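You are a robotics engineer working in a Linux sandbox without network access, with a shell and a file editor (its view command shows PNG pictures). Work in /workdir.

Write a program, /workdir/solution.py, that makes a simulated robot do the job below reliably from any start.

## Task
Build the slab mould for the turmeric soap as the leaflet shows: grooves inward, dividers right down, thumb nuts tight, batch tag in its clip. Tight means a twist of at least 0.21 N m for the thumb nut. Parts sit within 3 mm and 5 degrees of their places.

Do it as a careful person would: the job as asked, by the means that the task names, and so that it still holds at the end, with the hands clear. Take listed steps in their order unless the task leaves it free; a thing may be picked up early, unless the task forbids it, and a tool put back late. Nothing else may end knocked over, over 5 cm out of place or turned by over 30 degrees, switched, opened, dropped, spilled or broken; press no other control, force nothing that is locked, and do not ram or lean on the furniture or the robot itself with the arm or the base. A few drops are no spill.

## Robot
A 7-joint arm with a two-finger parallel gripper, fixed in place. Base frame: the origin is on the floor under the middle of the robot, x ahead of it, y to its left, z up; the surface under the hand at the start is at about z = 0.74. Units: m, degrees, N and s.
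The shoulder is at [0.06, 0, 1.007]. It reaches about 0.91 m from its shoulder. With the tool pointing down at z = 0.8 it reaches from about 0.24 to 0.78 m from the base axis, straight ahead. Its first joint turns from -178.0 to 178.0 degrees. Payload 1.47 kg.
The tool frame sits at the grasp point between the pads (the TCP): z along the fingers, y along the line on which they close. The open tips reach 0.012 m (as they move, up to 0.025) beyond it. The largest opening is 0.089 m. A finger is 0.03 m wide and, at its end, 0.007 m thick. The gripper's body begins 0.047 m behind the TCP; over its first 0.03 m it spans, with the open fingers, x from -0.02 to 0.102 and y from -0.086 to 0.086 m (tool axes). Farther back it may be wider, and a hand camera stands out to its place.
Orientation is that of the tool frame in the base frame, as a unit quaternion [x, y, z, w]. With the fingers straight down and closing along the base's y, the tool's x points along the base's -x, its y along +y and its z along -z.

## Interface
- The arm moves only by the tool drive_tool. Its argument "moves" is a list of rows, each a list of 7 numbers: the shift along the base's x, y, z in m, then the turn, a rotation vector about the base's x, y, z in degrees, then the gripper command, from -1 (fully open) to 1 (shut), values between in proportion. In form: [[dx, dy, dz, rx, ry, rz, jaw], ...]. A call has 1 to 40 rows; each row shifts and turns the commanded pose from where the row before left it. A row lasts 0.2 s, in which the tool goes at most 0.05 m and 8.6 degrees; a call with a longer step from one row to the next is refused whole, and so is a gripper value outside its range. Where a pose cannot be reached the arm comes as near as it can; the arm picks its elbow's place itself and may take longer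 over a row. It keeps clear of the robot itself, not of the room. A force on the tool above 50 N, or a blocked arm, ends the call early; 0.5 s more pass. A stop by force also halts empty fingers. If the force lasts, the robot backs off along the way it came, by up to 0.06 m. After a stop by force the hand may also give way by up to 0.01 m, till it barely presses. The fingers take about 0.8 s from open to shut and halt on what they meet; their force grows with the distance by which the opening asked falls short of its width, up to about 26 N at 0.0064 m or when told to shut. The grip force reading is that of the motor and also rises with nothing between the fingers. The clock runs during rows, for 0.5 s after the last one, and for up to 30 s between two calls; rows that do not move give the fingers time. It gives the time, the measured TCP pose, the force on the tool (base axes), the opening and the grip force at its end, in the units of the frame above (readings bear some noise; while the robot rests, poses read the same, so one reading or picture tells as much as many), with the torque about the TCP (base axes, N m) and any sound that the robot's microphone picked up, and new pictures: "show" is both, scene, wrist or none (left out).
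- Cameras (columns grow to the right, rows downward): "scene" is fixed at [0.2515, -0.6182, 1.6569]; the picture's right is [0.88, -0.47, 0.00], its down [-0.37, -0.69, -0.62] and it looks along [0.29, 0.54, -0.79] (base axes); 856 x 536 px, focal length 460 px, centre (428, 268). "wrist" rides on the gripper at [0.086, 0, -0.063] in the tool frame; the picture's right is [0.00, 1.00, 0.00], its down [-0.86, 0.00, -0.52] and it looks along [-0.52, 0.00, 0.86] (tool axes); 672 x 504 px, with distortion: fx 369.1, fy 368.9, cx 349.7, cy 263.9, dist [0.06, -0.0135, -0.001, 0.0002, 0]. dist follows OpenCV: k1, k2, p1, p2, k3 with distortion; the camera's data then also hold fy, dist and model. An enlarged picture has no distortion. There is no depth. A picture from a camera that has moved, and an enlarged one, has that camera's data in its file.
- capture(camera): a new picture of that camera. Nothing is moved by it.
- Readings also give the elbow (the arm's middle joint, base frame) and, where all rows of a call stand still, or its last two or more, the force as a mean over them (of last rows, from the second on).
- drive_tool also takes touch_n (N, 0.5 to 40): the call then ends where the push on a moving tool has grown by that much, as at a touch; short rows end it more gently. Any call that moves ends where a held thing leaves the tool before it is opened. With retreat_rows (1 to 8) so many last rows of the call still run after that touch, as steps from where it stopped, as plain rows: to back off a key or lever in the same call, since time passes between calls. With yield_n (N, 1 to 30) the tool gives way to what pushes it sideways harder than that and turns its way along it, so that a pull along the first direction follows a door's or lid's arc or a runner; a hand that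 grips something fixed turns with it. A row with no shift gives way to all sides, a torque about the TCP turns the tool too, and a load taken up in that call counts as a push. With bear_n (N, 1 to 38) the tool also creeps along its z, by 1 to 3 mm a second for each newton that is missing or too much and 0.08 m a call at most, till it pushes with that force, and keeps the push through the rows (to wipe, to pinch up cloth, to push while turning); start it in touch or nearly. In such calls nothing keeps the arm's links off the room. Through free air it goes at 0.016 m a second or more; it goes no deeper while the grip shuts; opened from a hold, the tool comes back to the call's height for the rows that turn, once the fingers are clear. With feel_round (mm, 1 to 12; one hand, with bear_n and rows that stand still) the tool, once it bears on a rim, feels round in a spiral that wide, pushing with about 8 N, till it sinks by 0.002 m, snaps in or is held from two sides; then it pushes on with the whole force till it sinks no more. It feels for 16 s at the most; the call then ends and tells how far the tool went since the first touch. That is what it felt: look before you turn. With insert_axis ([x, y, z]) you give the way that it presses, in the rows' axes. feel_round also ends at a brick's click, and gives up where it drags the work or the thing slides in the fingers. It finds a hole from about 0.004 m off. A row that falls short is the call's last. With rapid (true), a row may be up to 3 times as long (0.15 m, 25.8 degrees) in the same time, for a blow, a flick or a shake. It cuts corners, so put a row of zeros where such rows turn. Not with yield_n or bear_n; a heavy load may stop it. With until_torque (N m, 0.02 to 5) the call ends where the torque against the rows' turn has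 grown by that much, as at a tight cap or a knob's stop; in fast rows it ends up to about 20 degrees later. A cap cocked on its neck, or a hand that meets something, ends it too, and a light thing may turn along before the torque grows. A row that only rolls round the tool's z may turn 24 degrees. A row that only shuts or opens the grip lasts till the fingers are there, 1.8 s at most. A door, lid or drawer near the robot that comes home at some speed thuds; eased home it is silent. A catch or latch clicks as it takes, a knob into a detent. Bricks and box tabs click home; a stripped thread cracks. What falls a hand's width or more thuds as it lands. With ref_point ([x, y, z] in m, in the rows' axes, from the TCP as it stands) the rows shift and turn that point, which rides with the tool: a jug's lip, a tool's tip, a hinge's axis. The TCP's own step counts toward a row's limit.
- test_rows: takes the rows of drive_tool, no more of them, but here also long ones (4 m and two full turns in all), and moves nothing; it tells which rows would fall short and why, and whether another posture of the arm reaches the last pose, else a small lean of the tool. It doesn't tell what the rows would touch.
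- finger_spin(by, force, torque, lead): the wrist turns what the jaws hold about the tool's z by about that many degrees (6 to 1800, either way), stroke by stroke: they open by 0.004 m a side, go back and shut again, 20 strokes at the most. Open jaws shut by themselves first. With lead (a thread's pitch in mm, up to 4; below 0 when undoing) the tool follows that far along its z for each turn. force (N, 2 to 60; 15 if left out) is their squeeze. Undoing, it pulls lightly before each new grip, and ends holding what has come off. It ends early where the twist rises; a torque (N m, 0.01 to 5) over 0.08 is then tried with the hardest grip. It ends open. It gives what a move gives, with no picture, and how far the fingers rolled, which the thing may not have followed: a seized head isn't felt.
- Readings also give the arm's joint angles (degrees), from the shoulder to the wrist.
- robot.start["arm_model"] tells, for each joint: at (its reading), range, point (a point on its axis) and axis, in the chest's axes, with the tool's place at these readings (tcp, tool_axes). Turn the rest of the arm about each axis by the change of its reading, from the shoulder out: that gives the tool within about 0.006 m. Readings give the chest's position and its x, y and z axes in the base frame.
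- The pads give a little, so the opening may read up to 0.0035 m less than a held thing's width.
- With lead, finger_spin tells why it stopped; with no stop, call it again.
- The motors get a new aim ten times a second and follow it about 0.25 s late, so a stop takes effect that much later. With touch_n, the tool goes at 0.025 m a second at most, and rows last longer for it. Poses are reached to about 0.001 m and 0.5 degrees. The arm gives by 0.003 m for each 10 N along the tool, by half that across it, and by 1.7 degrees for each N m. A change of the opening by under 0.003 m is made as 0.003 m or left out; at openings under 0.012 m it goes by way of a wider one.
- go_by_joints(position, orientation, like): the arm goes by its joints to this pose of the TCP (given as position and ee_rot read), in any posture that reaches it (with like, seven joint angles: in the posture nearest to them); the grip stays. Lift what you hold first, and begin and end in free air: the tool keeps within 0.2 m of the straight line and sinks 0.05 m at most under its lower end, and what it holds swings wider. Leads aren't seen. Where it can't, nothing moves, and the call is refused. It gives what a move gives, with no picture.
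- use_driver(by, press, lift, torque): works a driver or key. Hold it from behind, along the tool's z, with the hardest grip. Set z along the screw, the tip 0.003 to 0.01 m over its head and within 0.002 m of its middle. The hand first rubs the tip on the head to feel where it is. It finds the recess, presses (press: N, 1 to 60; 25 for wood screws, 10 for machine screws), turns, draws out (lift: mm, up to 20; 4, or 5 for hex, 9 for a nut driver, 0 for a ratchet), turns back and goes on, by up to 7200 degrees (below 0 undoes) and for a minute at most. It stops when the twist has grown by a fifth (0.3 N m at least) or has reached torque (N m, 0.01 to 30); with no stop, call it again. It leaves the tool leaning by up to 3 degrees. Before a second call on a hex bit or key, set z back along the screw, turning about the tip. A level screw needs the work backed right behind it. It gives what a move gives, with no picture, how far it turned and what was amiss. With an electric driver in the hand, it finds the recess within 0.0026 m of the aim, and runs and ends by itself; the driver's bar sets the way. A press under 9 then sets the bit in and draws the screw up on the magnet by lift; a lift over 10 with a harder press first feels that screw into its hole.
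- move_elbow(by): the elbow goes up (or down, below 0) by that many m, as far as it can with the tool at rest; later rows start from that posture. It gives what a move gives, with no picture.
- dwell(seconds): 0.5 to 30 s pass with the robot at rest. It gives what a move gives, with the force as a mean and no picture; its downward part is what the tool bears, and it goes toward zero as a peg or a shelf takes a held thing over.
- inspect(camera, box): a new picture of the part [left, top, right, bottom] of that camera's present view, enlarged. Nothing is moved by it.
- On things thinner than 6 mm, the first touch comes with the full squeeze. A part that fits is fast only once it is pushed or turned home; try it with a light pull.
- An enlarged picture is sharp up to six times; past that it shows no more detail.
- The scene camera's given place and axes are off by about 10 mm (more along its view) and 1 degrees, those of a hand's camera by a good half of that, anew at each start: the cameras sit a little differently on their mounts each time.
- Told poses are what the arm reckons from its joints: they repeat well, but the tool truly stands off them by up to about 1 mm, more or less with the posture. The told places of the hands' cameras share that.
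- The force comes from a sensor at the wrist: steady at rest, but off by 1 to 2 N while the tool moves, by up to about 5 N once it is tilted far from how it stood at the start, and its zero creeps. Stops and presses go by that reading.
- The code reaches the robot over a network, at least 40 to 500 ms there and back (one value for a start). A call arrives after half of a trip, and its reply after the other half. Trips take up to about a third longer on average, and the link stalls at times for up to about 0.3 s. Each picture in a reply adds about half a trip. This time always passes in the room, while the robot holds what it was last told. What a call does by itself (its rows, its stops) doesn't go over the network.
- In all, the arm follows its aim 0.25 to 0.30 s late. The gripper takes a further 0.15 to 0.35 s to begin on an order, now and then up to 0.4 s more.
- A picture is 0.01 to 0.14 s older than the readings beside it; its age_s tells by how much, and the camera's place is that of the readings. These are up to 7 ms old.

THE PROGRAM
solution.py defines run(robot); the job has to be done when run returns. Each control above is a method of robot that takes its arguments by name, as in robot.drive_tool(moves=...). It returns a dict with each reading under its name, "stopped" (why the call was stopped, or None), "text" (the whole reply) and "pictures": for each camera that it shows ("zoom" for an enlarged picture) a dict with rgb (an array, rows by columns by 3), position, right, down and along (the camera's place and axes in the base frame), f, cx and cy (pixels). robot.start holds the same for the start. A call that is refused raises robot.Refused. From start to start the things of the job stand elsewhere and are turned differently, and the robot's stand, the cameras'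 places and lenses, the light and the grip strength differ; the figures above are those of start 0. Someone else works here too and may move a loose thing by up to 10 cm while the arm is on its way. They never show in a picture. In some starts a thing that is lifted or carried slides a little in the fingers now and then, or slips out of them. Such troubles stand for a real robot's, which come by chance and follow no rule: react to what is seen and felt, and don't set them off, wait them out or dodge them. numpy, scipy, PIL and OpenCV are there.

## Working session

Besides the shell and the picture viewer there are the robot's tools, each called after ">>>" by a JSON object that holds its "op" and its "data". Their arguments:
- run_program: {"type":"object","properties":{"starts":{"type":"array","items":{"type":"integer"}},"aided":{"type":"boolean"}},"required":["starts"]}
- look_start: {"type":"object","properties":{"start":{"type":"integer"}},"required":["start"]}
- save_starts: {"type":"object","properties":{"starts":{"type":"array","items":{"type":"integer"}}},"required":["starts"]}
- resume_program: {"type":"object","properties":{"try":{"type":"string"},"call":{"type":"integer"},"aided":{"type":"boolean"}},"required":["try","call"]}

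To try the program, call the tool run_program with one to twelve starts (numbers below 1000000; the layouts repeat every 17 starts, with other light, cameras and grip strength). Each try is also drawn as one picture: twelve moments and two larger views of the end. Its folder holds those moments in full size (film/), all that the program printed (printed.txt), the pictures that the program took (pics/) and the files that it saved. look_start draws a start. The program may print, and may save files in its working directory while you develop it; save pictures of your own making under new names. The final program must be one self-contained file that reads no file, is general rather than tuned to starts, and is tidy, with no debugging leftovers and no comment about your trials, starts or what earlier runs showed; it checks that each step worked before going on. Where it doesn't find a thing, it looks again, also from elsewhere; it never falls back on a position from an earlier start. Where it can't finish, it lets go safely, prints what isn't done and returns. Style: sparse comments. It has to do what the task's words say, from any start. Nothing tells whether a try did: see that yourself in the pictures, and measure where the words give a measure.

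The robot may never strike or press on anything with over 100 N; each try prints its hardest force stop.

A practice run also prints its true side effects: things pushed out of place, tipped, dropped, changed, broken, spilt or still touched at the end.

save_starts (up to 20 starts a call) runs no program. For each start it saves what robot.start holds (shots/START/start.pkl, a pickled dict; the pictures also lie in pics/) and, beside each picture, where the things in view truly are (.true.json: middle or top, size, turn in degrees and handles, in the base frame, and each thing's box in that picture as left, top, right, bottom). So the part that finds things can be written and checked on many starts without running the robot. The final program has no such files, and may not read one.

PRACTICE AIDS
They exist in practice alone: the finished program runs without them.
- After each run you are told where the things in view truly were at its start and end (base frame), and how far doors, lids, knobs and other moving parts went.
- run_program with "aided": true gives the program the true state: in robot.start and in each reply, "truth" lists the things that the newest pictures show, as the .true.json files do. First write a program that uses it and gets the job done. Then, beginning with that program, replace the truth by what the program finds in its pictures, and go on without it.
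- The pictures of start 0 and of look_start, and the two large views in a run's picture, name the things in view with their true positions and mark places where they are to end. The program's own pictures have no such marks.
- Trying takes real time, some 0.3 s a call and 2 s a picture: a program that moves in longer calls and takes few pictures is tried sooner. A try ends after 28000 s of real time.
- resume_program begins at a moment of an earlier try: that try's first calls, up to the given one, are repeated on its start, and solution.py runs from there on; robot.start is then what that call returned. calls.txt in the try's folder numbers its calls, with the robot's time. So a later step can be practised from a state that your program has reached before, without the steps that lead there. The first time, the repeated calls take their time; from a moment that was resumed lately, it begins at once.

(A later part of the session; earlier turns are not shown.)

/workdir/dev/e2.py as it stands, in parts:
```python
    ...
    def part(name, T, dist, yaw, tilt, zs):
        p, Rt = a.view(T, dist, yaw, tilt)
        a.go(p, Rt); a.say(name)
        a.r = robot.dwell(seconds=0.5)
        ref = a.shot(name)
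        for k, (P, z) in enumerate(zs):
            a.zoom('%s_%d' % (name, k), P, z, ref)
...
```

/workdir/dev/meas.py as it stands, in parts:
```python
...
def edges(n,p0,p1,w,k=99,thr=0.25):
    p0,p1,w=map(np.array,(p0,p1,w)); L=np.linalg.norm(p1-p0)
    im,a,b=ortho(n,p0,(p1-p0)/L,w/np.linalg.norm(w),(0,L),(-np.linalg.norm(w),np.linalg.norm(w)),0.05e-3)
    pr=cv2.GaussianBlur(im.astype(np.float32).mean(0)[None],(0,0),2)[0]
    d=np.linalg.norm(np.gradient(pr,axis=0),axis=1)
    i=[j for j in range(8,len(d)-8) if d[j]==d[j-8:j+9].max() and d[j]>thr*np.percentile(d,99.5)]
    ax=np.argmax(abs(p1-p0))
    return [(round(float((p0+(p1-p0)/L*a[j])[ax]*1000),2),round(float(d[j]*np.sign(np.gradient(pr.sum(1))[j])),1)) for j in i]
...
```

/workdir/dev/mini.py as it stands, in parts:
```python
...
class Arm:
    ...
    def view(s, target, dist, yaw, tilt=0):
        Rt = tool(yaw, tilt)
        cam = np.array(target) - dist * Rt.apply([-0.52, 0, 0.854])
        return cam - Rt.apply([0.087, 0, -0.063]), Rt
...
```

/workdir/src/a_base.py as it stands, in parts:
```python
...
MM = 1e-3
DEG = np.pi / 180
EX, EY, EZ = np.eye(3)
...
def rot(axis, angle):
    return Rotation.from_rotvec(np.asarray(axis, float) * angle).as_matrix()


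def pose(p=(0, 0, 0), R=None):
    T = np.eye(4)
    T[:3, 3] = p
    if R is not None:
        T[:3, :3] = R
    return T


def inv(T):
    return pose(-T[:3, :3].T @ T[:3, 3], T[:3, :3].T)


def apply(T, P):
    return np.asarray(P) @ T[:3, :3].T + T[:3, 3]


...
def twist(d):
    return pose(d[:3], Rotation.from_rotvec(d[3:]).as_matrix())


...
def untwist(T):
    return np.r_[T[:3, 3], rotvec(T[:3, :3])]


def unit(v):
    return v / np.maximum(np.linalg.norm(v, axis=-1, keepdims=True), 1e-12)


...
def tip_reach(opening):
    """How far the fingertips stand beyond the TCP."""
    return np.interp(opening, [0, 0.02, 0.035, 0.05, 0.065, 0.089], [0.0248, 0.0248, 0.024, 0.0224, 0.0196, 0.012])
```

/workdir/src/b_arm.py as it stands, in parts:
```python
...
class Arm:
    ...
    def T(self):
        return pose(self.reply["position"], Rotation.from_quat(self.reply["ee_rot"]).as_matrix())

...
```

```bash
cd /workdir && cat dev/e4.py && cat dev/cal0.py && cat dev/mont.py && head -60 all.txt
```

```text
import pickle
CAM = pose([0.087, 0, -0.0627], np.array([[0, 1, 0], [-0.8561, 0, -0.5168], [-0.5168, 0, 0.8561]]).T)
def aimed(arm, eye, target, yaw):
    eye = np.array(eye, float)
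    for _ in range(60):
        along = unit(np.array(target) - eye)
        right = rot(EZ, yaw) @ -EY
        right = unit(right - (right @ along) * along)
        T = pose(eye, np.array([right, np.cross(along, right), along]).T) @ inv(CAM)
        if arm.stretch(T) < 0.62: break
        eye[:2] -= 0.01 * unit(eye[:2] - arm.shoulder[:2])
    return T
def run(robot):
    arm = Arm(robot); shots = []; arm.jaw = jaw_for(0.005)
    def shot(name):
        z = robot.inspect(camera='wrist', box=[0, 0, 672, 504])
        tr = z.get('truth'); z = z['pictures']['zoom']
        z.update(name=name, T=arm.T, w=arm.opening, truth=tr); shots.append(z)
        0 and print(name, arm.reply['time_s'], np.round(untwist(inv(arm.aim) @ arm.T) * [1e3,1e3,1e3,57,57,57], 1), arm.reply['joint angles'], arm.reply['stopped'])
    b = [t for t in robot.start['truth'] if t['name'] == 'mould base'][0]
    B = pose([*b['centre'][:2], 0.76], rot(EZ, b['yaw'] * DEG))
    arm.move(shifted(arm.aim, [0, 0, 1.1 - arm.aim[2, 3]])); arm.unwind(); arm.elbow_up()
    for i, az in enumerate([-35, 10, 55]):
        T = pose(arm.shoulder * [1, 1, 0] + rot(EZ, az * DEG) @ [0.42, 0, 1.15], hand(az * DEG, 40 * DEG))
        arm.move(T, rest=2)
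        shot('h%d' % i)
    fwd = heading(B[:3, 1])
    for i, x in enumerate([-0.48, -0.33, -0.2]):
        t = apply(B, [x * 0.5 - 0.18, 0, 0.02]); e = apply(B, [x, -0.04, 0.36])
        arm.elbow_up(); arm.move(aimed(arm, e, t, fwd), rest=2); shot('l%d' % i)
    for i, (e, yaw) in enumerate([((0, 0, 0.22), 90), ((0.15, -0.1, 0.36), 80), ((0, 0.1, 0.3), 0), ((-0.12, -0.1, 0.25), -85), ((0, -0.05, 0.42), -90)]):
        arm.elbow_up(); arm.move(aimed(arm, apply(B, e), B[:3, 3], fwd + yaw * DEG), rest=2); shot('c%d' % i)
    for i, x in enumerate([0.2, 0.33, 0.48]):
        t = apply(B, [x * 0.5 + 0.17, 0, 0.02]); e = apply(B, [x, -0.02, 0.36])
        arm.elbow_up(); arm.move(aimed(arm, e, t, fwd), rest=2); shot('r%d' % i)
    pickle.dump(shots, open('shots.pkl', 'wb'))
import numpy as np, pickle, cv2
from scipy.spatial.transform import Rotation as R
from scipy.optimize import least_squares
from scipy.ndimage import map_coordinates
S={s['name']:s for s in pickle.load(open('runs/003_start6/shots.pkl','rb'))}
S.update({s['name']:s for s in pickle.load(open('runs/004_start6/shots.pkl','rb'))})
def campose(s,h):
    M=np.array([s['right'],s['down'],s['along']]).T
    u,_,vt=np.linalg.svd(M); M=u@vt
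    return s['position']+M@h[:3], M@R.from_rotvec(h[3:6]).as_matrix()
def proj(s,h,P):
    c,M=campose(s,h); d=(P-c)@M
    return np.stack([s['cx']+s['f']*d[...,0]/d[...,2], s['cy']+s['f']*d[...,1]/d[...,2]],-1)
def corners(s):
    im=s['rgb'].astype(np.float32)
    m=((im.min(2)>150)&(im[...,2]>0.6*im[...,0])).astype(np.uint8)
    m=cv2.morphologyEx(m,cv2.MORPH_OPEN,np.ones((9,9)))
    n,l=cv2.connectedComponents(m); k=l[264,349]
    c=max(cv2.findContours((l==k).astype(np.uint8),0,1)[0],key=len)
    q=cv2.approxPolyDP(cv2.convexHull(c),12,True)[:,0].astype(float)
    assert len(q)==4,q
    g=im[...,2]; lines=[]
    for i in range(4):
        a,b=q[i],q[(i+1)%4]; t=(b-a)/np.linalg.norm(b-a); nn=np.array([-t[1],t[0]])
        P=a+np.linspace(.1,.9,60)[:,None]*(b-a); o=np.arange(-7,7.01,.25)
        X=P[:,None]+o[None,:,None]*nn
        v=map_coordinates(g,[X[...,1],X[...,0]],order=1); d=np.abs(np.diff(v,axis=1)); oo=(o[1:]+o[:-1])/2
        d=np.maximum(d-0.3*d.max(1,keepdims=True),0); e=(d*oo).sum(1)/d.sum(1)
        Q=P+e[:,None]*nn
        vx,vy,x0,y0=cv2.fitLine(Q.astype(np.float32),cv2.DIST_HUBER,0,.01,.01)[:,0]
        lines.append(np.array([-vy,vx,vy*x0-vx*y0]))
    out=[]
    for i in range(4):
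        x=np.cross(lines[i-1],lines[i]); out.append(x[:2]/x[2])
    return np.array(out)+0.5
def sheet(p):
    x,y,yaw,z,L,W=p
    c,s=np.cos(yaw),np.sin(yaw)
    return np.array([[x+c*a*L/2-s*b*W/2,y+s*a*L/2+c*b*W/2,z] for a,b in((-1,-1),(1,-1),(1,1),(-1,1))])
names=['b%d'%i for i in range(7)]+['c%d'%i for i in range(7)]
p0=np.r_[np.zeros(6),0.512,0.164,np.radians(-88),0.758,0.215,0.157]
C={}
for n in names:
    c=corners(S[n]); e=proj(S[n],p0[:6],sheet(p0[6:]))
    C[n]=c[[np.argmin(np.linalg.norm(c-k,axis=1)) for k in e]]
def res(p): return np.concatenate([(proj(S[n],p[:6],sheet(p[6:]))-C[n]).ravel() for n in names])
r=least_squares(res,p0,x_scale=1e-3); H=r.x[:6]; SH=r.x[6:]
if __name__=='__main__':
    print(r.x[:3]*1000,np.degrees(r.x[3:6]),r.x[6:],np.degrees(r.x[8])); print(np.round(r.fun.reshape(-1,8),2))
    J=r.jac; print('sd',np.sqrt(np.diag(np.linalg.inv(J.T@J)))*0.2*1000)
    for n in []:
        s=S[n]; Rt=R.from_quat(s['q']); print(n,np.round(Rt.inv().apply(s['position']-s['tcp'])*1000,2), np.round(Rt.inv().apply(s['along']),4),np.round(Rt.inv().apply(s['right']),4))
import sys
from PIL import Image, ImageDraw
out=sys.argv[1]; nc=int(sys.argv[2]); sc=float(sys.argv[3]); fs=sys.argv[4:]
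ims=[Image.open(f).convert('RGB') for f in fs]
ims=[i.resize((int(i.width*sc),int(i.height*sc)),Image.LANCZOS) if sc!=1 else i for i in ims]
w=max(i.width for i in ims); h=max(i.height for i in ims)
W=Image.new('RGB',(w*nc,h*((len(ims)+nc-1)//nc)))
for k,i in enumerate(ims):
    ImageDraw.Draw(i).text((3,3),'/'.join(fs[k].split('/')[-1:]),fill=(255,0,255))
    W.paste(i,(w*(k%nc),h*(k//nc)))
W.save(out)
START 0 [0.3943, 0.1771, 1.0784] [0.0, 1.0, 0.0, 0.0] [-0.0, -0.0001, 1.0069] [ 0.2515 -0.6182  1.6569] 459.7 369.1 [-0.0872  0.0003  0.0628]
    batch tag [0.478, -0.436, 0.789] [0.05, 0.003, 0.082] -6.0 0 [0.748, 0.83] {}
    clamp bar [0.585, 0.262, 0.754] [0.034, 0.208, 0.012] -90.0 0 [0.748, 0.76] {}
    clamp bar [0.585, 0.214, 0.754] [0.034, 0.208, 0.012] -90.0 0 [0.748, 0.76] {}
    cross divider [0.663, -0.24, 0.773] [0.165, 0.004, 0.05] -6.0 0 [0.748, 0.798] {}
    cross divider [0.659, -0.281, 0.773] [0.165, 0.004, 0.05] -6.0 0 [0.748, 0.798] {}
    cross divider [0.655, -0.322, 0.773] [0.165, 0.004, 0.05] -6.0 0 [0.748, 0.798] {}
    cross divider [0.651, -0.362, 0.773] [0.165, 0.004, 0.05] -6.0 0 [0.748, 0.798] {}
    long divider [0.585, 0.344, 0.773] [0.223, 0.004, 0.05] 0.0 0 [0.748, 0.798] {}
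    long divider [0.585, 0.306, 0.773] [0.223, 0.004, 0.05] 0.0 0 [0.748, 0.798] {}
    long mould wall [0.591, 0.536, 0.765] [0.292, 0.018, 0.05] -17.0 0 [0.74, 0.79] {}
    long mould wall [0.585, 0.388, 0.773] [0.292, 0.018, 0.05] 180.0 0 [0.748, 0.798] {}
    mould base [0.553, 0.003, 0.786] [0.32, 0.24, 0.093] -89.0 0 [0.74, 0.833] {}
    short mould wall [0.647, -0.406, 0.773] [0.165, 0.012, 0.05] -6.0 0 [0.748, 0.798] {}
    short mould wall [0.642, -0.452, 0.773] [0.165, 0.012, 0.05] -6.0 0 [0.748, 0.798] {}
    thumb nut [0.528, -0.214, 0.756] [0.028, 0.028, 0.017] -118.0 0 [0.748, 0.765] {}
    thumb nut [0.444, -0.253, 0.756] [0.028, 0.028, 0.017] -143.0 0 [0.748, 0.765] {}
START 1 [0.4257, -0.1812, 1.0158] [0.001, 1.0, 0.0, 0.0] [-0.0001, -0.0, 1.0071] [-0.0835 -1.0697  2.0844] 736.3 369.1 [-0.0867  0.0002  0.0625]
    batch tag [0.374, -0.319, 0.789] [0.05, 0.003, 0.082] -7.0 0 [0.748, 0.83] {}
    clamp bar [0.497, 0.381, 0.754] [0.034, 0.208, 0.012] -84.0 0 [0.748, 0.76] {}
    clamp bar [0.502, 0.334, 0.754] [0.034, 0.208, 0.012] -84.0 0 [0.748, 0.76] {}
    cross divider [0.565, -0.128, 0.773] [0.165, 0.004, 0.05] -7.0 0 [0.748, 0.798] {}
    cross divider [0.56, -0.169, 0.773] [0.165, 0.004, 0.05] -7.0 0 [0.748, 0.798] {}
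    cross divider [0.554, -0.21, 0.773] [0.165, 0.004, 0.05] -7.0 0 [0.748, 0.798] {}
    cross divider [0.549, -0.251, 0.773] [0.165, 0.004, 0.05] -7.0 0 [0.748, 0.798] {}
    long divider [0.489, 0.463, 0.773] [0.223, 0.004, 0.05] 6.0 0 [0.748, 0.798] {}
    long divider [0.492, 0.425, 0.773] [0.223, 0.004, 0.05] 6.0 0 [0.748, 0.798] {}
    long mould wall [0.479, 0.557, 0.773] [0.292, 0.018, 0.05] -174.0 0 [0.748, 0.798] {}
    long mould wall [0.484, 0.507, 0.773] [0.292, 0.018, 0.05] -174.0 0 [0.748, 0.798] {}
    mould base [0.511, 0.102, 0.786] [0.32, 0.24, 0.093] -90.0 0 [0.74, 0.833] {}
    short mould wall [0.544, -0.294, 0.773] [0.165, 0.012, 0.05] -7.0 0 [0.748, 0.798] {}
    short mould wall [0.538, -0.34, 0.773] [0.165, 0.012, 0.05] -7.0 0 [0.748, 0.798] {}
    thumb nut [0.431, -0.112, 0.756] [0.028, 0.028, 0.017] -97.0 0 [0.748, 0.765] {}
    thumb nut [0.363, -0.118, 0.756] [0.028, 0.028, 0.017] -59.0 0 [0.748, 0.765] {}
START 2 [0.4556, -0.0832, 1.0754] [0.0, 1.0, 0.0, 0.0] [-0.0, 0.0001, 1.0072] [ 0.0192 -0.8678  1.8395] 687.9 369.1 [-0.0872  0.      0.0628]
    batch tag [0.443, -0.446, 0.789] [0.05, 0.003, 0.082] 2.0 0 [0.748, 0.83] {}
    clamp bar [0.529, 0.275, 0.754] [0.034, 0.208, 0.012] -89.0 0 [0.748, 0.76] {}
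    clamp bar [0.53, 0.227, 0.754] [0.034, 0.208, 0.012] -89.0 0 [0.748, 0.76] {}
    cross divider [0.601, -0.227, 0.773] [0.165, 0.004, 0.05] 2.0 0 [0.748, 0.798] {}
    cross divider [0.602, -0.268, 0.773] [0.165, 0.004, 0.05] 2.0 0 [0.748, 0.798] {}
    cross divider [0.604, -0.309, 0.773] [0.165, 0.004, 0.05] 2.0 0 [0.748, 0.798] {}
    cross divider [0.605, -0.35, 0.773] [0.165, 0.004, 0.05] 2.0 0 [0.748, 0.798] {}
    long divider [0.527, 0.357, 0.773] [0.223, 0.004, 0.05] 1.0 0 [0.748, 0.798] {}
    long divider [0.528, 0.319, 0.773] [0.223, 0.004, 0.05] 1.0 0 [0.748, 0.798] {}
    long mould wall [0.546, 0.522, 0.77] [0.292, 0.018, 0.05] -21.0 4 [0.74, 0.799] {}
    long mould wall [0.39, 0.22, 0.773] [0.292, 0.018, 0.05] -90.0 0 [0.748, 0.798] {}
    mould base [0.554, -0.002, 0.786] [0.32, 0.24, 0.093] -87.0 0 [0.74, 0.833] {}
    short mould wall [0.606, -0.394, 0.773] [0.165, 0.012, 0.05] 2.0 0 [0.748, 0.798] {}
    short mould wall [0.608, -0.44, 0.773] [0.165, 0.012, 0.05] 2.0 0 [0.748, 0.798] {}
    thumb nut [0.466, -0.232, 0.756] [0.028, 0.028, 0.017] -88.0 0 [0.748, 0.765] {}
    thumb nut [0.371, -0.262, 0.751] [0.028, 0.028, 0.017] 113.0 47 [0.732, 0.77] {}
START 3 [0.4034, 0.3497, 1.0835] [-0.001, 1.0, 0.0, 0.0] [0.0, -0.0, 1.0069] [ 0.0683 -0.6493  1.8947] 731.2 369.1 [-8.67e-02 -1.00e-04  6.25e-02]
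    batch tag [0.493, -0.31, 0.789] [0.05, 0.003, 0.082] 0.0 0 [0.748, 0.83] {}
    clamp bar [0.576, 0.373, 0.754] [0.034, 0.208, 0.012] -97.0 0 [0.748, 0.76] {}
    clamp bar [0.57, 0.325, 0.754] [0.034, 0.208, 0.012] -97.0 0 [0.748, 0.76] {}
    cross divider [0.658, -0.098, 0.773] [0.165, 0.004, 0.05] 0.0 0 [0.748, 0.798] {}
    cross divider [0.658, -0.139, 0.773] [0.165, 0.004, 0.05] 0.0 0 [0.748, 0.798] {}
    cross divider [0.658, -0.18, 0.773] [0.165, 0.004, 0.05] 0.0 0 [0.748, 0.798] {}
    cross divider [0.658, -0.221, 0.773] [0.165, 0.004, 0.05] 0.0 0 [0.748, 0.798] {}
    long divider [0.586, 0.454, 0.773] [0.223, 0.004, 0.05] -7.0 0 [0.748, 0.798] {}
```

```bash
cd /workdir && ls runs runs/007_start17 runs/007_start17/pics start0/pics && python dev/mont.py /tmp/m.png 4 0.6 runs/007_start19/pics/*zoom*.png; ls shots/0 shots/0/pics 2>/dev/null
```

```text
runs:
002_start5
003_start6
004_start6
005_start0
005_start11
005_start14
005_start15
005_start2
005_start3
005_start4
005_start7
005_start9
006_start14
007_start17
007_start19
007_start20
007_start21
007_start24
007_start26
007_start28
007_start32

runs/007_start17:
calls.txt
film
film.png
pics
printed.txt
shots.pkl
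solution.py

runs/007_start17/pics:
000_scene.json
000_scene.png
000_wrist.json
000_wrist.png
005_zoom.json
005_zoom.png
008_zoom.json
008_zoom.png
010_zoom.json
010_zoom.png
013_zoom.json
013_zoom.png
015_zoom.json
015_zoom.png
017_zoom.json
017_zoom.png
020_zoom.json
020_zoom.png
024_zoom.json
024_zoom.png
027_zoom.json
027_zoom.png
029_zoom.json
029_zoom.png
033_zoom.json
033_zoom.png
036_zoom.json
036_zoom.png
040_zoom.json
040_zoom.png
042_zoom.json
042_zoom.png

start0/pics:
000_scene.json
000_scene.png
000_wrist.json
000_wrist.png
shots/0:
pics
start.pkl

shots/0/pics:
000_scene.json
000_scene.png
000_scene.true.json
000_wrist.json
000_wrist.png
000_wrist.true.json
```

View /workdir/start0/pics/000_scene.png

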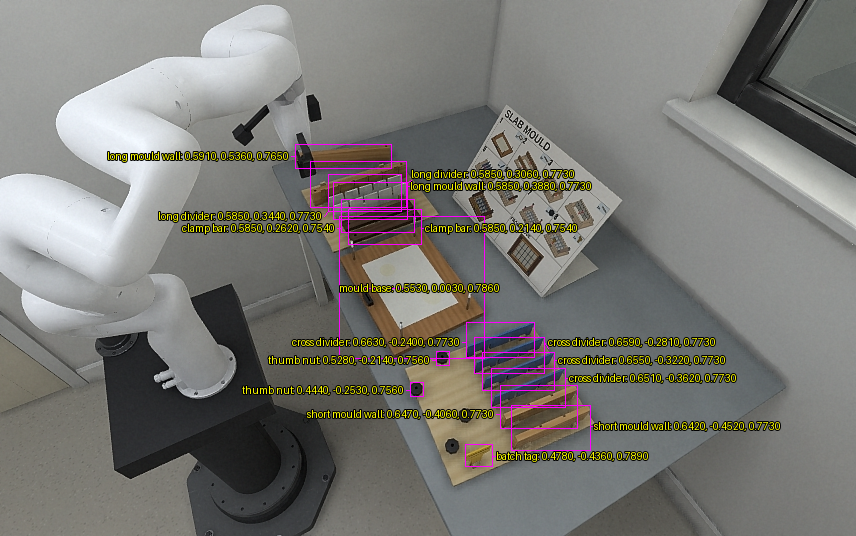

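View /tmp/m.png

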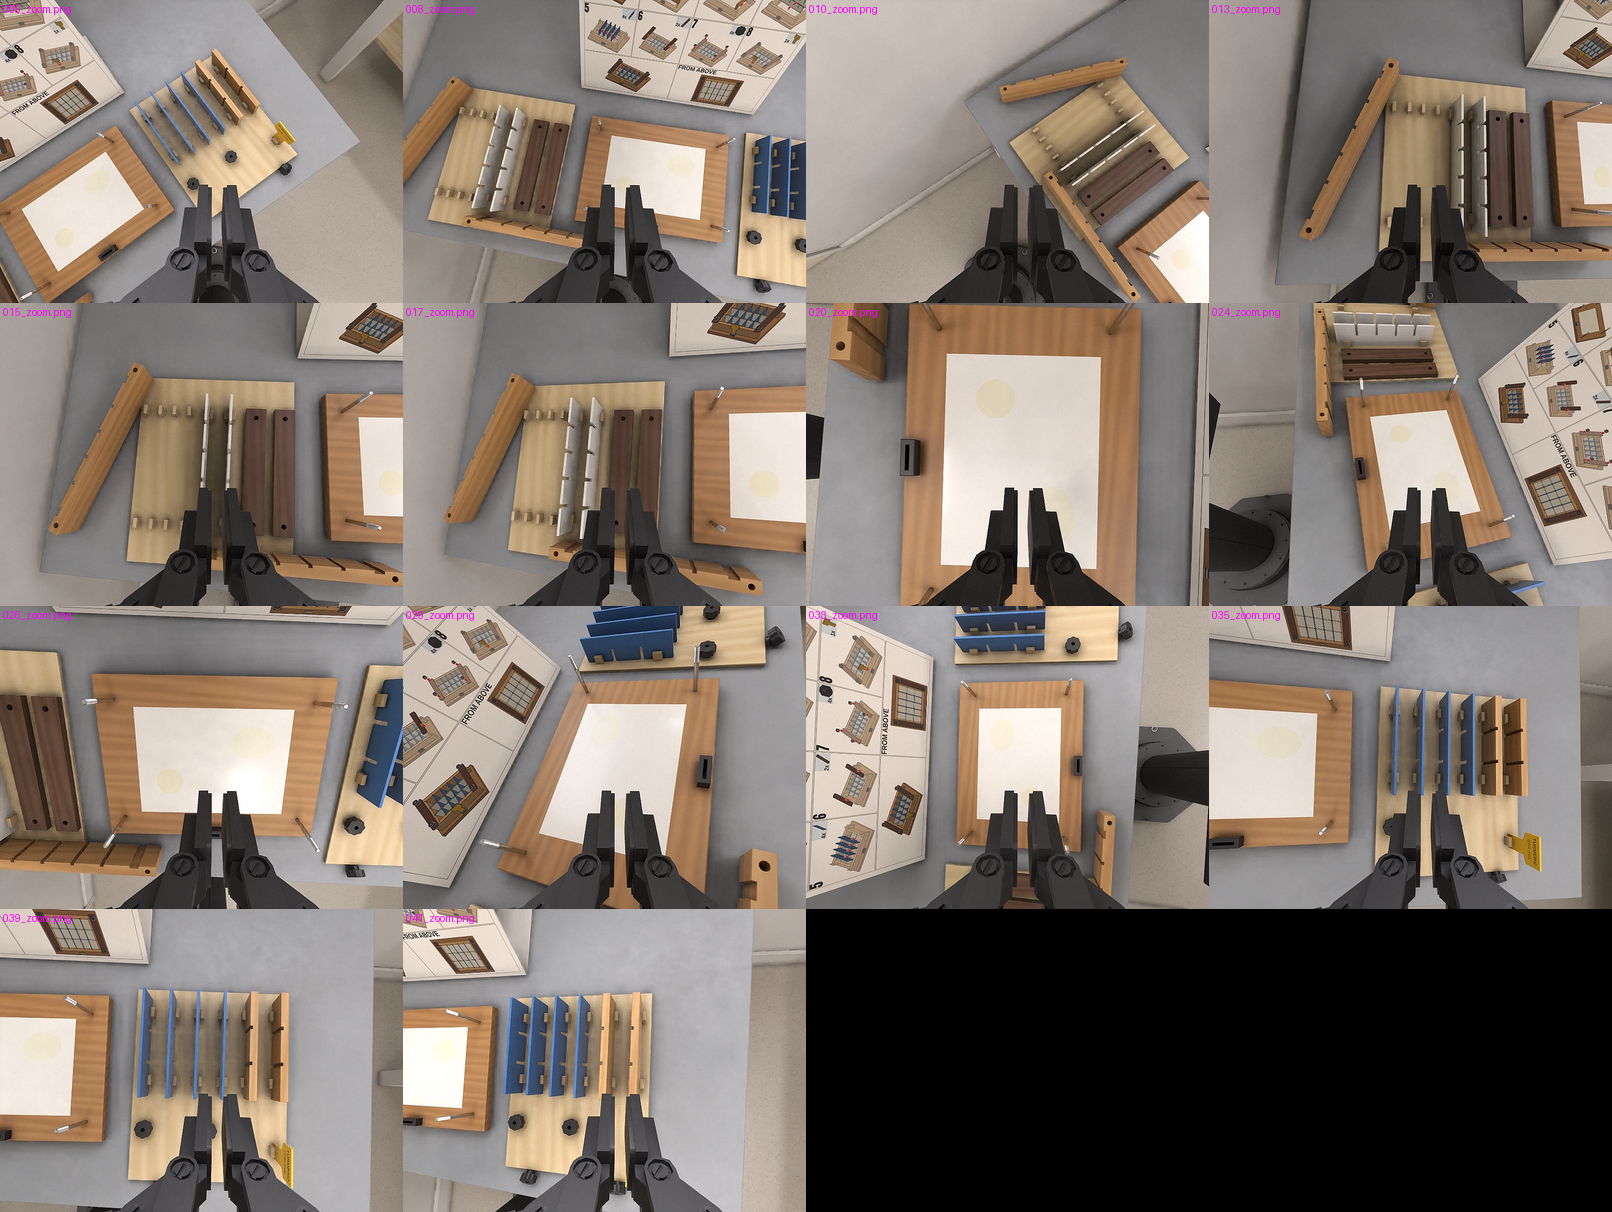

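```bash
cd /workdir && cat > src/c_shapes.py <<'EOF'


# ---------------------------------------------------------------- shapes

class Shape:
    """A block with notches and upright holes, in mm: kept as boxes and as points along its edges."""

    def __init__(self, size, cuts=(), holes=(), bore=8, centre=(0, 0, 0)):
        self.half = np.array(size) / 2 * MM
        self.edges = np.zeros((0, 4, 3))
        cuts = np.array(cuts, float).reshape(-1, 2, 3) * MM
        grid = [np.unique(np.clip(np.r_[-h, h, cuts[:, :, a].ravel()], -h, h)) for a, h in enumerate(self.half)]
        middles = np.stack(np.meshgrid(*[(g[1:] + g[:-1]) / 2 for g in grid], indexing="ij"), -1)
        full = np.ones(middles.shape[:3], bool)
        for lo, hi in cuts:
            full &= ~((middles > lo) & (middles < hi)).all(-1)
        self.boxes = np.array([[[g[i + k] for g, i in zip(grid, cell)] for k in (0, 1)] for cell in np.argwhere(full)])
        full = np.pad(full, 1)
        for a, b, c in ((0, 1, 2), (1, 2, 0), (2, 0, 1)):
            cells, axes = full.transpose(a, b, c), np.eye(3)[[a, b, c]]
            for i, j, k in np.ndindex(len(grid[a]) - 1, len(grid[b]), len(grid[c])):
                around = cells[i + 1, j:j + 2, k:k + 2]
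                if around.sum() == 1:
                    u, v = 1 - 2 * np.argwhere(around)[0]
                    ends = [[s, grid[b][j], grid[c][k]] @ axes for s in grid[a][i:i + 2]]
                    self.add_line(*ends, u * axes[1], v * axes[2])
        for x in holes:
            for side in (-1, 1):
                self.add_ring(np.array([x * MM, 0, side * self.half[2]]), -bore / 2 * MM, side * EZ)
        self.edges[:, 0] += np.array(centre) * MM
        self.boxes += np.array(centre) * MM
        self.hull = np.array([[self.boxes[:, 0].min(0), self.boxes[:, 1].max(0)]])

    def add_line(self, a, b, face, other):
        length = np.linalg.norm(b - a)
        n = int(np.clip(np.sqrt(length / MM) * 1.5, 2, 30))
        rows = [[a + s * (b - a), (b - a) / length, face, other] for s in (np.arange(n) + 0.75) / (n + 0.5)]
        self.edges = np.concatenate([self.edges, rows])

    def add_ring(self, centre, radius, face, n=16):
        """A rim round an upright axis; a radius below zero is a hole's."""
        outs = [rot(EZ, 2 * np.pi * k / n) @ EX for k in range(n)]
        rows = [[centre + abs(radius) * out, np.cross(EZ, out), face, np.sign(radius) * out] for out in outs]
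        self.edges = np.concatenate([self.edges, rows])


def grooves(places, width, face):
    return [[(x - width / 2, face - 4, -99), (x + width / 2, 99, 99)] for x in places]


def slots(places, up):
    return [[(x - 2.7, -99, -0.5 if up else -99), (x + 2.7, 99, 99 if up else 0.5)] for x in places]


STUDS = np.array([(-134, -88, 0), (-134, 88, 0), (134, 88, 0), (134, -88, 0)]) * MM
STUD_HEIGHT = 0.073
SHEET = np.array([(-108, -79, 0), (108, -79, 0), (108, 79, 0), (-108, 79, 0)]) * MM
CROSSINGS = (-66, -22, 22, 66)


def base_shape():
    shape = Shape((320, 240, 20), centre=(0, 0, -10))
    for a, b in zip(SHEET, np.roll(SHEET, 1, 0)):
        shape.add_line(a, (a + b) / 2, EZ, EZ)
        shape.add_line((a + b) / 2, b, EZ, EZ)
    studs = [[p - [0.003, 0.003, 0], p + [0.003, 0.003, STUD_HEIGHT]] for p in STUDS]
    shape.boxes = shape.hull = np.concatenate([shape.boxes, studs, CLIP.hull])
    return shape


def nut_shape():
    shape = Shape((18, 18, 17))
    shape.edges = shape.edges[:0]
    shape.add_ring(0.0085 * EZ, 0.0133, EZ, 32)
    shape.add_ring(-0.0045 * EZ, 0.0133, -EZ, 32)
    shape.add_ring(0.0085 * EZ, -0.0033, EZ)
    shape.half = np.array([0.014, 0.014, 0.0085])
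    shape.hull = np.array([[-shape.half, shape.half]])
    return shape


CLIP = Shape((35, 13.4, 14), [[(-12.5, -2, -99), (12.5, 2, 99)]], centre=(0, -110.5, 7))
SHAPES = {
    "base": base_shape(),
    "long wall": Shape((292, 18, 50), grooves((-114, 114), 13.4, 9) + grooves(CROSSINGS, 5.4, 9), holes=(-134, 134)),
    "short wall": Shape((164.6, 12, 50), grooves((-27, 27), 5.4, 6)),
    "long divider": Shape((222.6, 4, 50), slots(CROSSINGS, True)),
    "cross divider": Shape((164.6, 4, 50), slots((-27, 27), False)),
    "clamp bar": Shape((208, 34, 12), holes=(-88, 88)),
    "thumb nut": nut_shape(),
    "batch tag": Shape((50, 3, 82), [[(-99, -9, -99), (-12, 9, 3)], [(12, -9, -99), (99, 9, 3)]]),
}


class Part:
    def __init__(self, kind, T):
        self.kind = kind
        self.shape = SHAPES[kind]
        self.T = T
        self.fitted = False

    @property
    def p(self):
        return self.T[:3, 3]


def gripper_boxes(opening):
    """The fingers, their links and the body, in the tool frame."""
    y, tip = opening / 2, tip_reach(opening)
    half = np.array([[(-0.015, y, tip - 0.034), (0.015, y + 0.010, tip)],
                     [(-0.016, y, tip - 0.052), (0.016, y + 0.016, tip - 0.034)],
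                     [(-0.019, y, tip - 0.075), (0.019, y + 0.030, tip - 0.052)],
                     [(-0.020, 0.0, -0.12), (0.020, y / 2 + 0.052, tip - 0.070)]])
    return np.concatenate([half, np.sort(half * [1, -1, 1], axis=1)])
EOF
cat > dev/lib.py <<'EOF'
import sys, pickle, glob
sys.path.insert(0,'/workdir')
import numpy as np, cv2
def load(*names):
    g={}
    fs=sorted(glob.glob('/workdir/src/*.py'))
    exec(compile(''.join(open(f).read() for f in fs),'allsrc','exec'),g)
    return g
globals().update(load())
np.set_printoptions(precision=2,suppress=True,linewidth=170)
def save(name,im): cv2.imwrite(name,np.ascontiguousarray(im[...,::-1]))
def tile(ims,nc):
    h=max(i.shape[0] for i in ims); w=max(i.shape[1] for i in ims)
    W=np.zeros((h*((len(ims)+nc-1)//nc),w*nc,3),np.uint8)
    for k,i in enumerate(ims): W[h*(k//nc):h*(k//nc)+i.shape[0],w*(k%nc):w*(k%nc)+i.shape[1]]=i
    return W
EOF
cat > dev/t1.py <<'EOF'
from lib import *
S={s['name']:s for s in pickle.load(open('runs/004_start6/shots.pkl','rb'))}
CAM = pose([0.087, 0, -0.0627], np.array([[0, 1, 0], [-0.8561, 0, -0.5168], [-0.5168, 0, 0.8561]]).T)
import cal0
H=twist(cal0.H); print(cal0.H)
ims=[]
for n in ['jaw%d'%i for i in range(8)]:
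    s=S[n]; im=np.clip(s['rgb']*1.6,0,255).astype(np.uint8); w=s.get('w',s.get('width')); 
    if n=='jaw0': print(s.keys())
    print(n,w)
    C=inv(CAM@H)
    for b in gripper_boxes(w):
        P=np.array([[b[i,0],b[j,1],b[k,2]] for i in (0,1) for j in (0,1) for k in (0,1)]); d=apply(C,P)
        uv=np.stack([s['cx']+s['f']*d[:,0]/d[:,2],s['cy']+s['f']*d[:,1]/d[:,2]],-1)
        cv2.polylines(im,[cv2.convexHull(uv.astype(np.int32))],True,(255,0,0),1)
    ims.append(im[250:])
save('/tmp/m.png',tile(ims,2))
for k,s in SHAPES.items(): print(k,len(s.edges),len(s.boxes))
EOF
PYTHONPATH=dev python dev/t1.py
```

```text
Traceback (most recent call last):
  File "/workdir/dev/t1.py", line 1, in <module>
    from lib import *
  File "/workdir/dev/lib.py", line 3, in <module>
    import numpy as np, cv2
ModuleNotFoundError: No module named 'cv2'
```

```bash
cd /workdir && echo $PYTHONPATH; python dev/t1.py
```

```text
[-0.   -0.    0.01 -0.    0.   -0.  ]
dict_keys(['position', 'right', 'down', 'along', 'f', 'cx', 'cy', 'age_s', 'rgb', 'name', 'tcp', 'q', 'j', 'w'])
jaw0 0.0887
jaw1 0.0667
jaw2 0.045
jaw3 0.0307
jaw4 0.022
jaw5 0.0127
jaw6 0.0056
jaw7 0.0
base 332 6
long wall 652 20
short wall 276 8
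long divider 432 14
cross divider 280 8
clamp bar 200 1
thumb nut 80 1
batch tag 152 4
```

View /tmp/m.png

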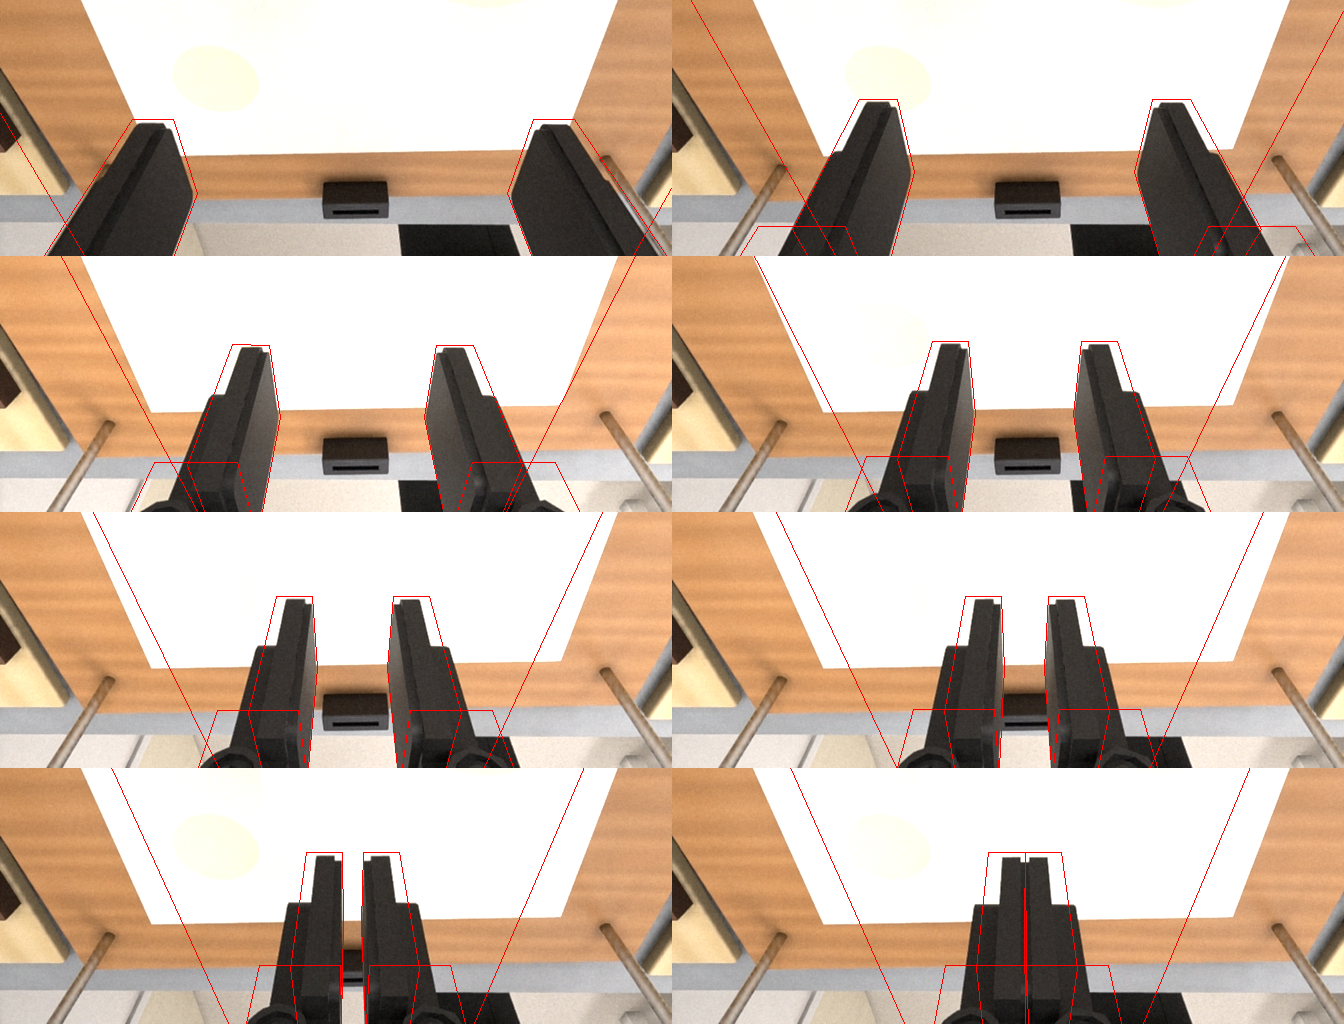

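```bash
cd /workdir && cat > src/d_edges.py <<'EOF'


# ---------------------------------------------------------------- fitting shapes to pictures

CAMERA = pose([0.087, 0, -0.0627], np.array([[0, 1, 0], [-0.8561, 0, -0.5168], [-0.5168, 0, 0.8561]]).T)


class Lens:
    """What all pictures share: the camera's true seat, and the colour of the light."""

    def __init__(self):
        self.seat = np.eye(4)
        self.cast = np.zeros(2)


class View:
    def __init__(self, picture, tool, opening, lens):
        self.rgb = picture["rgb"].astype(np.float32)
        axes = np.array([picture["right"], picture["down"], picture["along"]]).T
        self.told = pose(picture["position"], Rotation.from_matrix(axes).as_matrix())
        self.f = picture["f"]
        self.centre = np.array([picture["cx"], picture["cy"]]) - 0.5
        self.size = np.array(self.rgb.shape[1::-1])
        self.tool, self.opening, self.lens = tool, opening, lens

    @property
    def camera(self):
        return self.told @ self.lens.seat

    def project(self, P):
        d = apply(inv(self.camera), P)
        return d[..., :2] / np.maximum(d[..., 2:], 1e-3) * self.f + self.centre

    def rays(self, uv):
        return np.concatenate([(uv - self.centre) / self.f, np.ones_like(uv[..., :1])], -1) @ self.camera[:3, :3].T

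    def on_plane(self, uv, z):
        d, eye = self.rays(uv), self.camera[:3, 3]
        return eye + d * (z - eye[2]) / np.minimum(d[..., 2:], -1e-3)

    def sample(self, uv, image=None):
        image = self.rgb if image is None else image
        return cv2.remap(image, uv.astype(np.float32), None, cv2.INTER_LINEAR, borderMode=cv2.BORDER_REPLICATE)

    def behind(self, P, T, boxes, margin=0.0):
        """Which of the points the boxes at T hide."""
        back = inv(T)
        eye = apply(back, self.camera[:3, 3])
        d = apply(back, P) - eye
        t = (boxes + [[-margin], [margin]] - eye) / np.where(np.abs(d) < 1e-9, 1e-9, d)[:, None, None]
        near, far = np.minimum(t[:, :, 0], t[:, :, 1]).max(2), np.maximum(t[:, :, 0], t[:, :, 1]).min(2)
        return ((near < far) & (near < 1) & (far > 0)).any(1)

    def sees(self, P, others=()):
        uv = self.project(P)
        seen = ((uv > 4) & (uv < self.size - 5)).all(1)
        seen[seen] = ~self.behind(P[seen], self.tool, gripper_boxes(self.opening), 0.0008)
        for other in others:
            seen[seen] = ~self.behind(P[seen], other.T, other.shape.hull, -0.0003)
        return seen


class Trace:
    """The edges of a part that one view shows, with the picture's contrast across them."""

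    def __init__(self, part, view, others, reach):
        R, camera = part.T[:3, :3], view.camera
        P = apply(part.T, part.shape.edges[:, 0])
        along, a, b = (part.shape.edges[:, k] @ R.T for k in (1, 2, 3))
        ray = unit(camera[:3, 3] - P)
        facing = np.stack([(a * ray).sum(1), (b * ray).sum(1)])
        keep = (facing.max(0) > 0.1) & (np.abs((along * ray).sum(1)) < 0.97)
        lifted = P + 0.0002 * (a + b)
        keep[keep] = view.sees(lifted[keep], [other for other in others if other is not part])
        keep[keep] = ~view.behind(lifted[keep], part.T, part.shape.boxes)
        self.n = int(keep.sum())
        if not self.n:
            return
        P, along, a, b, facing = P[keep], along[keep], a[keep], b[keep], facing[:, keep]
        self.local = part.shape.edges[keep]
        self.uv = view.project(P)
        slope = np.stack([view.project(P + 1e-5 * e) - self.uv for e in np.eye(3)], -1) / 1e-5
        tangent = unit(np.einsum("nij,nj->ni", slope, along))
        self.normal = tangent[:, ::-1] * [1, -1]
        outward = np.where((facing[0] > facing[1])[:, None], b, a)
        self.normal *= np.where(np.einsum("ni,nij,nj->n", self.normal, slope, outward) < 0, -1, 1)[:, None]
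        g = np.einsum("ni,nij->nj", self.normal, slope)
        self.by_part = np.hstack([g @ R, np.cross(P - part.p, g) @ R])
        self.by_seat = -np.hstack([g @ camera[:3, :3], np.cross(P - camera[:3, 3], g) @ camera[:3, :3]])
        self.steps = np.arange(-reach - 1, reach + 1.1, 0.5)
        across = self.uv[:, None] + self.steps[:, None] * self.normal[:, None]
        self.colours = sum(view.sample(across + s * tangent[:, None]) for s in (-1.5, 0, 1.5)) / 3
        change = self.colours[:, 3:] - self.colours[:, :-3]
        self.steps = self.steps[3:] - 0.75
        self.contrast = np.linalg.norm(change, axis=2)
        relative = self.contrast / (np.linalg.norm(self.colours[:, 3:] + self.colours[:, :-3], axis=2) / 2 + 40)
        self.score = relative ** 2 / (relative ** 2 + 0.07 ** 2)
        self.peaks = np.zeros(self.score.shape, bool)
        self.peaks[:, 1:-1] = (self.contrast[:, 1:-1] >= self.contrast[:, :-2]) & (self.contrast[:, 1:-1] > self.contrast[:, 2:])

    def nearest(self, window):
        """Offset in pixels of the best edge near each point, and how clear it is."""
        rows = np.arange(self.n)
        worth = self.peaks * self.score * np.exp(-0.5 * (self.steps / window) ** 2)
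        k = np.clip(worth.argmax(1), 1, len(self.steps) - 2)
        before, at, after = (self.contrast[rows, k + i] for i in (-1, 0, 1))
        offset = self.steps[k] + 0.25 * (after - before) / np.maximum(2 * at - before - after, 1e-6)
        return offset, self.score[rows, k] * self.peaks[rows, k]

    def votes(self, moves):
        """How well the edges are borne out after each of the small moves."""
        ridge = cv2.GaussianBlur((self.peaks * self.score).astype(np.float32), (9, 1), 1.8) * 4.5
        k = np.rint((moves @ self.by_part.T - self.steps[0]) * 2).astype(int)
        inside = (k >= 0) & (k < len(self.steps))
        return (ridge[np.arange(self.n), np.clip(k, 0, len(self.steps) - 1)] * inside).sum(1)


def traces(part, views, others, reach):
    return [trace for trace in (Trace(part, view, others, reach) for view in views) if trace.n]


def search(part, views, others, spans):
    """Moves the part to the best place on a grid; spans maps one or two of its six freedoms to a range."""
    found = traces(part, views, others, 1)
    if not found:
        return
    lever = np.percentile(np.abs(np.vstack([trace.by_part for trace in found])), 90, axis=0)
    reach = min(70, 3 + int(sum(lever[k] * span for k, span in spans.items())))
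    axes = [np.linspace(-span, span, 2 * int(min(30, lever[k] * span / 1.2 + 1)) + 1) for k, span in spans.items()]
    moves = np.zeros((np.prod([len(axis) for axis in axes]), 6))
    moves[:, list(spans)] = np.stack(np.meshgrid(*axes), -1).reshape(-1, len(axes))
    votes = sum(trace.votes(moves) for trace in traces(part, views, others, reach))
    part.T = part.T @ twist(moves[np.argmax(votes)])


def refine(part, views, others, spread, lens=None, windows=(2.5, 1.5, 1.0, 1.0)):
    """Least squares on the edges; spread is the doubt in the part's six freedoms. With lens, its seat is fitted too.

    Returns the share of the visible edge points that the pictures bear out, and their number.
    """
    doubt = np.r_[spread, [0.01] * 3 + [0.02] * 3] if lens else np.array(spread)
    total, support, count = np.zeros(len(doubt)), 0.0, 0
    for window in windows:
        found = traces(part, views, others, int(2 * window + 1))
        if not found:
            return 0.0, 0
        J = np.vstack([np.hstack([trace.by_part, trace.by_seat]) for trace in found])[:, :len(doubt)] * doubt
        offset, clear = np.hstack([trace.nearest(window) for trace in found])
        step = np.zeros(len(doubt))
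        for scale in np.array([1.0, 0.7, 0.5, 0.5]) * window:
            weight = clear / (1 + ((offset - J @ step) / scale) ** 2) ** 2
            step = np.linalg.solve(J.T * weight @ J + np.eye(len(doubt)), J.T * weight @ offset - total)
        total += step
        part.T = part.T @ twist(step[:6] * doubt[:6])
        if lens:
            lens.seat = lens.seat @ twist(step[6:] * doubt[6:])
        support, count = np.mean((clear > 0.3) & (np.abs(offset - J @ step) < 1.0)), len(offset)
    return support, count
EOF
cat >> dev/lib.py <<'EOF'
KIND={'long mould wall':'long wall','short mould wall':'short wall','mould base':'base'}
def truth_parts(tr):
    out=[]
    for t in tr:
        k=KIND.get(t['name'],t['name'])
        if k not in SHAPES: continue
        c=np.array(t['centre'],float); yaw=t['yaw']*DEG
        if k=='base': c[2]=0.76
        if k=='clamp bar': yaw+=np.pi/2
        p=Part(k,pose(c,rot(EZ,yaw))); p.tilt=t.get('tilt',0); p.true=p.T.copy(); out.append(p)
    return out
def load_run(path):
    S=pickle.load(open(path+'/shots.pkl','rb')); lens=Lens()
    V={s['name']:View(s,s['T'],s['w'],lens) for s in S}
    parts=[]
    for s in S:
        for p in truth_parts(s['truth'] or []):
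            if not any(q.kind==p.kind and np.linalg.norm(q.p-p.p)<0.005 for q in parts): parts.append(p)
    return V,parts,lens
def overlay(view,parts,others=None,scale=1,gain=1):
    im=cv2.resize(np.clip(view.rgb*gain,0,255).astype(np.uint8),None,fx=scale,fy=scale,interpolation=cv2.INTER_CUBIC)
    for p in parts:
        t=Trace(p,view,parts if others is None else others,3)
        if not t.n: continue
        o,c=t.nearest(1.0)
        for uv,oo,cc in zip(t.uv,o,c):
            q=(uv+.5)*scale-.5
            cv2.circle(im,(int(round(q[0])),int(round(q[1]))),1 if scale>1 else 0,(0,255,0) if cc>.3 and abs(oo)<1 else (255,0,0),-1)
    return im
EOF
cat > dev/t2.py <<'EOF'
from lib import *
import time
S=pickle.load(open('runs/007_start19/shots.pkl','rb')); print(S[0]['truth'][0], S[0]['f'],S[0]['cx'],S[0]['cy'])
for st in (17,19,20,21,24,26,28,32):
    V,parts,lens=load_run('runs/007_start%d'%st)
    base=[p for p in parts if p.kind=='base'][0]
    vs=[V['c%d'%i] for i in range(5)]+[V['h1']]
    t=time.time()
    refine(base,vs,parts,[.005,.005,.003,0,0,.03],lens,(8,6,4,3))
    q=refine(base,vs,parts,[.005,.005,.003,0,0,.03],lens)
    print(st,len(parts),np.round(q,2),'seat',untwist(lens.seat)*[1e3,1e3,1e3,57,57,57],'base',untwist(inv(base.true)@base.T)*[1e3,1e3,1e3,57,57,57],round(time.time()-t,2), round(vs[0].f))
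    if st==19: save('/tmp/m.png',tile([overlay(V[n],[base],parts) for n in ('c0','c1','c2','c3')],2))
EOF
python dev/t2.py
```

```text
{'name': 'mould base', 'centre': [0.554, -0.002, 0.786], 'size': [0.32, 0.24, 0.093], 'yaw': -87.0, 'tilt': 0, 'foot_top_z': [0.74, 0.833]} 379.0 348.9 263.7
17 16 [   0.79 1022.  ] seat [ 0.04  2.24  4.04  0.71 -0.05  0.08] base [0.79 0.39 0.18 0.   0.   0.3 ] 0.12 379
19 16 [   0.89 1005.  ] seat [ -4.5    5.71 -13.2    1.    -0.27  -0.59] base [ 0.19 -0.19  0.63  0.    0.   -0.73] 0.13 379
20 16 [   0.8 1057. ] seat [ 1.13 -4.23  0.9  -0.39 -0.62 -0.63] base [ 1.42 -0.53  0.67  0.    0.    0.69] 0.12 379
21 16 [   0.83 1024.  ] seat [  4.24   1.79 -12.43  -0.09  -0.56  -0.45] base [-0.05 -0.57  1.02  0.    0.    0.33] 0.13 379
24 16 [   0.77 1066.  ] seat [-5.71  0.29  3.14  0.79  0.43 -0.38] base [-1.08  0.62 -1.04  0.    0.    0.27] 0.12 379
26 16 [   0.9 1011. ] seat [-2.08  5.78 -2.41  0.42 -0.22 -0.1 ] base [ 0.39 -0.81  0.5   0.    0.   -0.34] 0.12 379
28 16 [   0.88 1029.  ] seat [  5.58   3.16 -14.44   0.58  -0.57  -0.83] base [ 0.64 -0.54  0.8   0.    0.    0.67] 0.12 379
32 16 [   0.78 1022.  ] seat [ 1.14 -1.94  9.45  0.03  0.25 -0.33] base [-0.38  0.29 -0.45  0.    0.   -0.15] 0.12 379
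```

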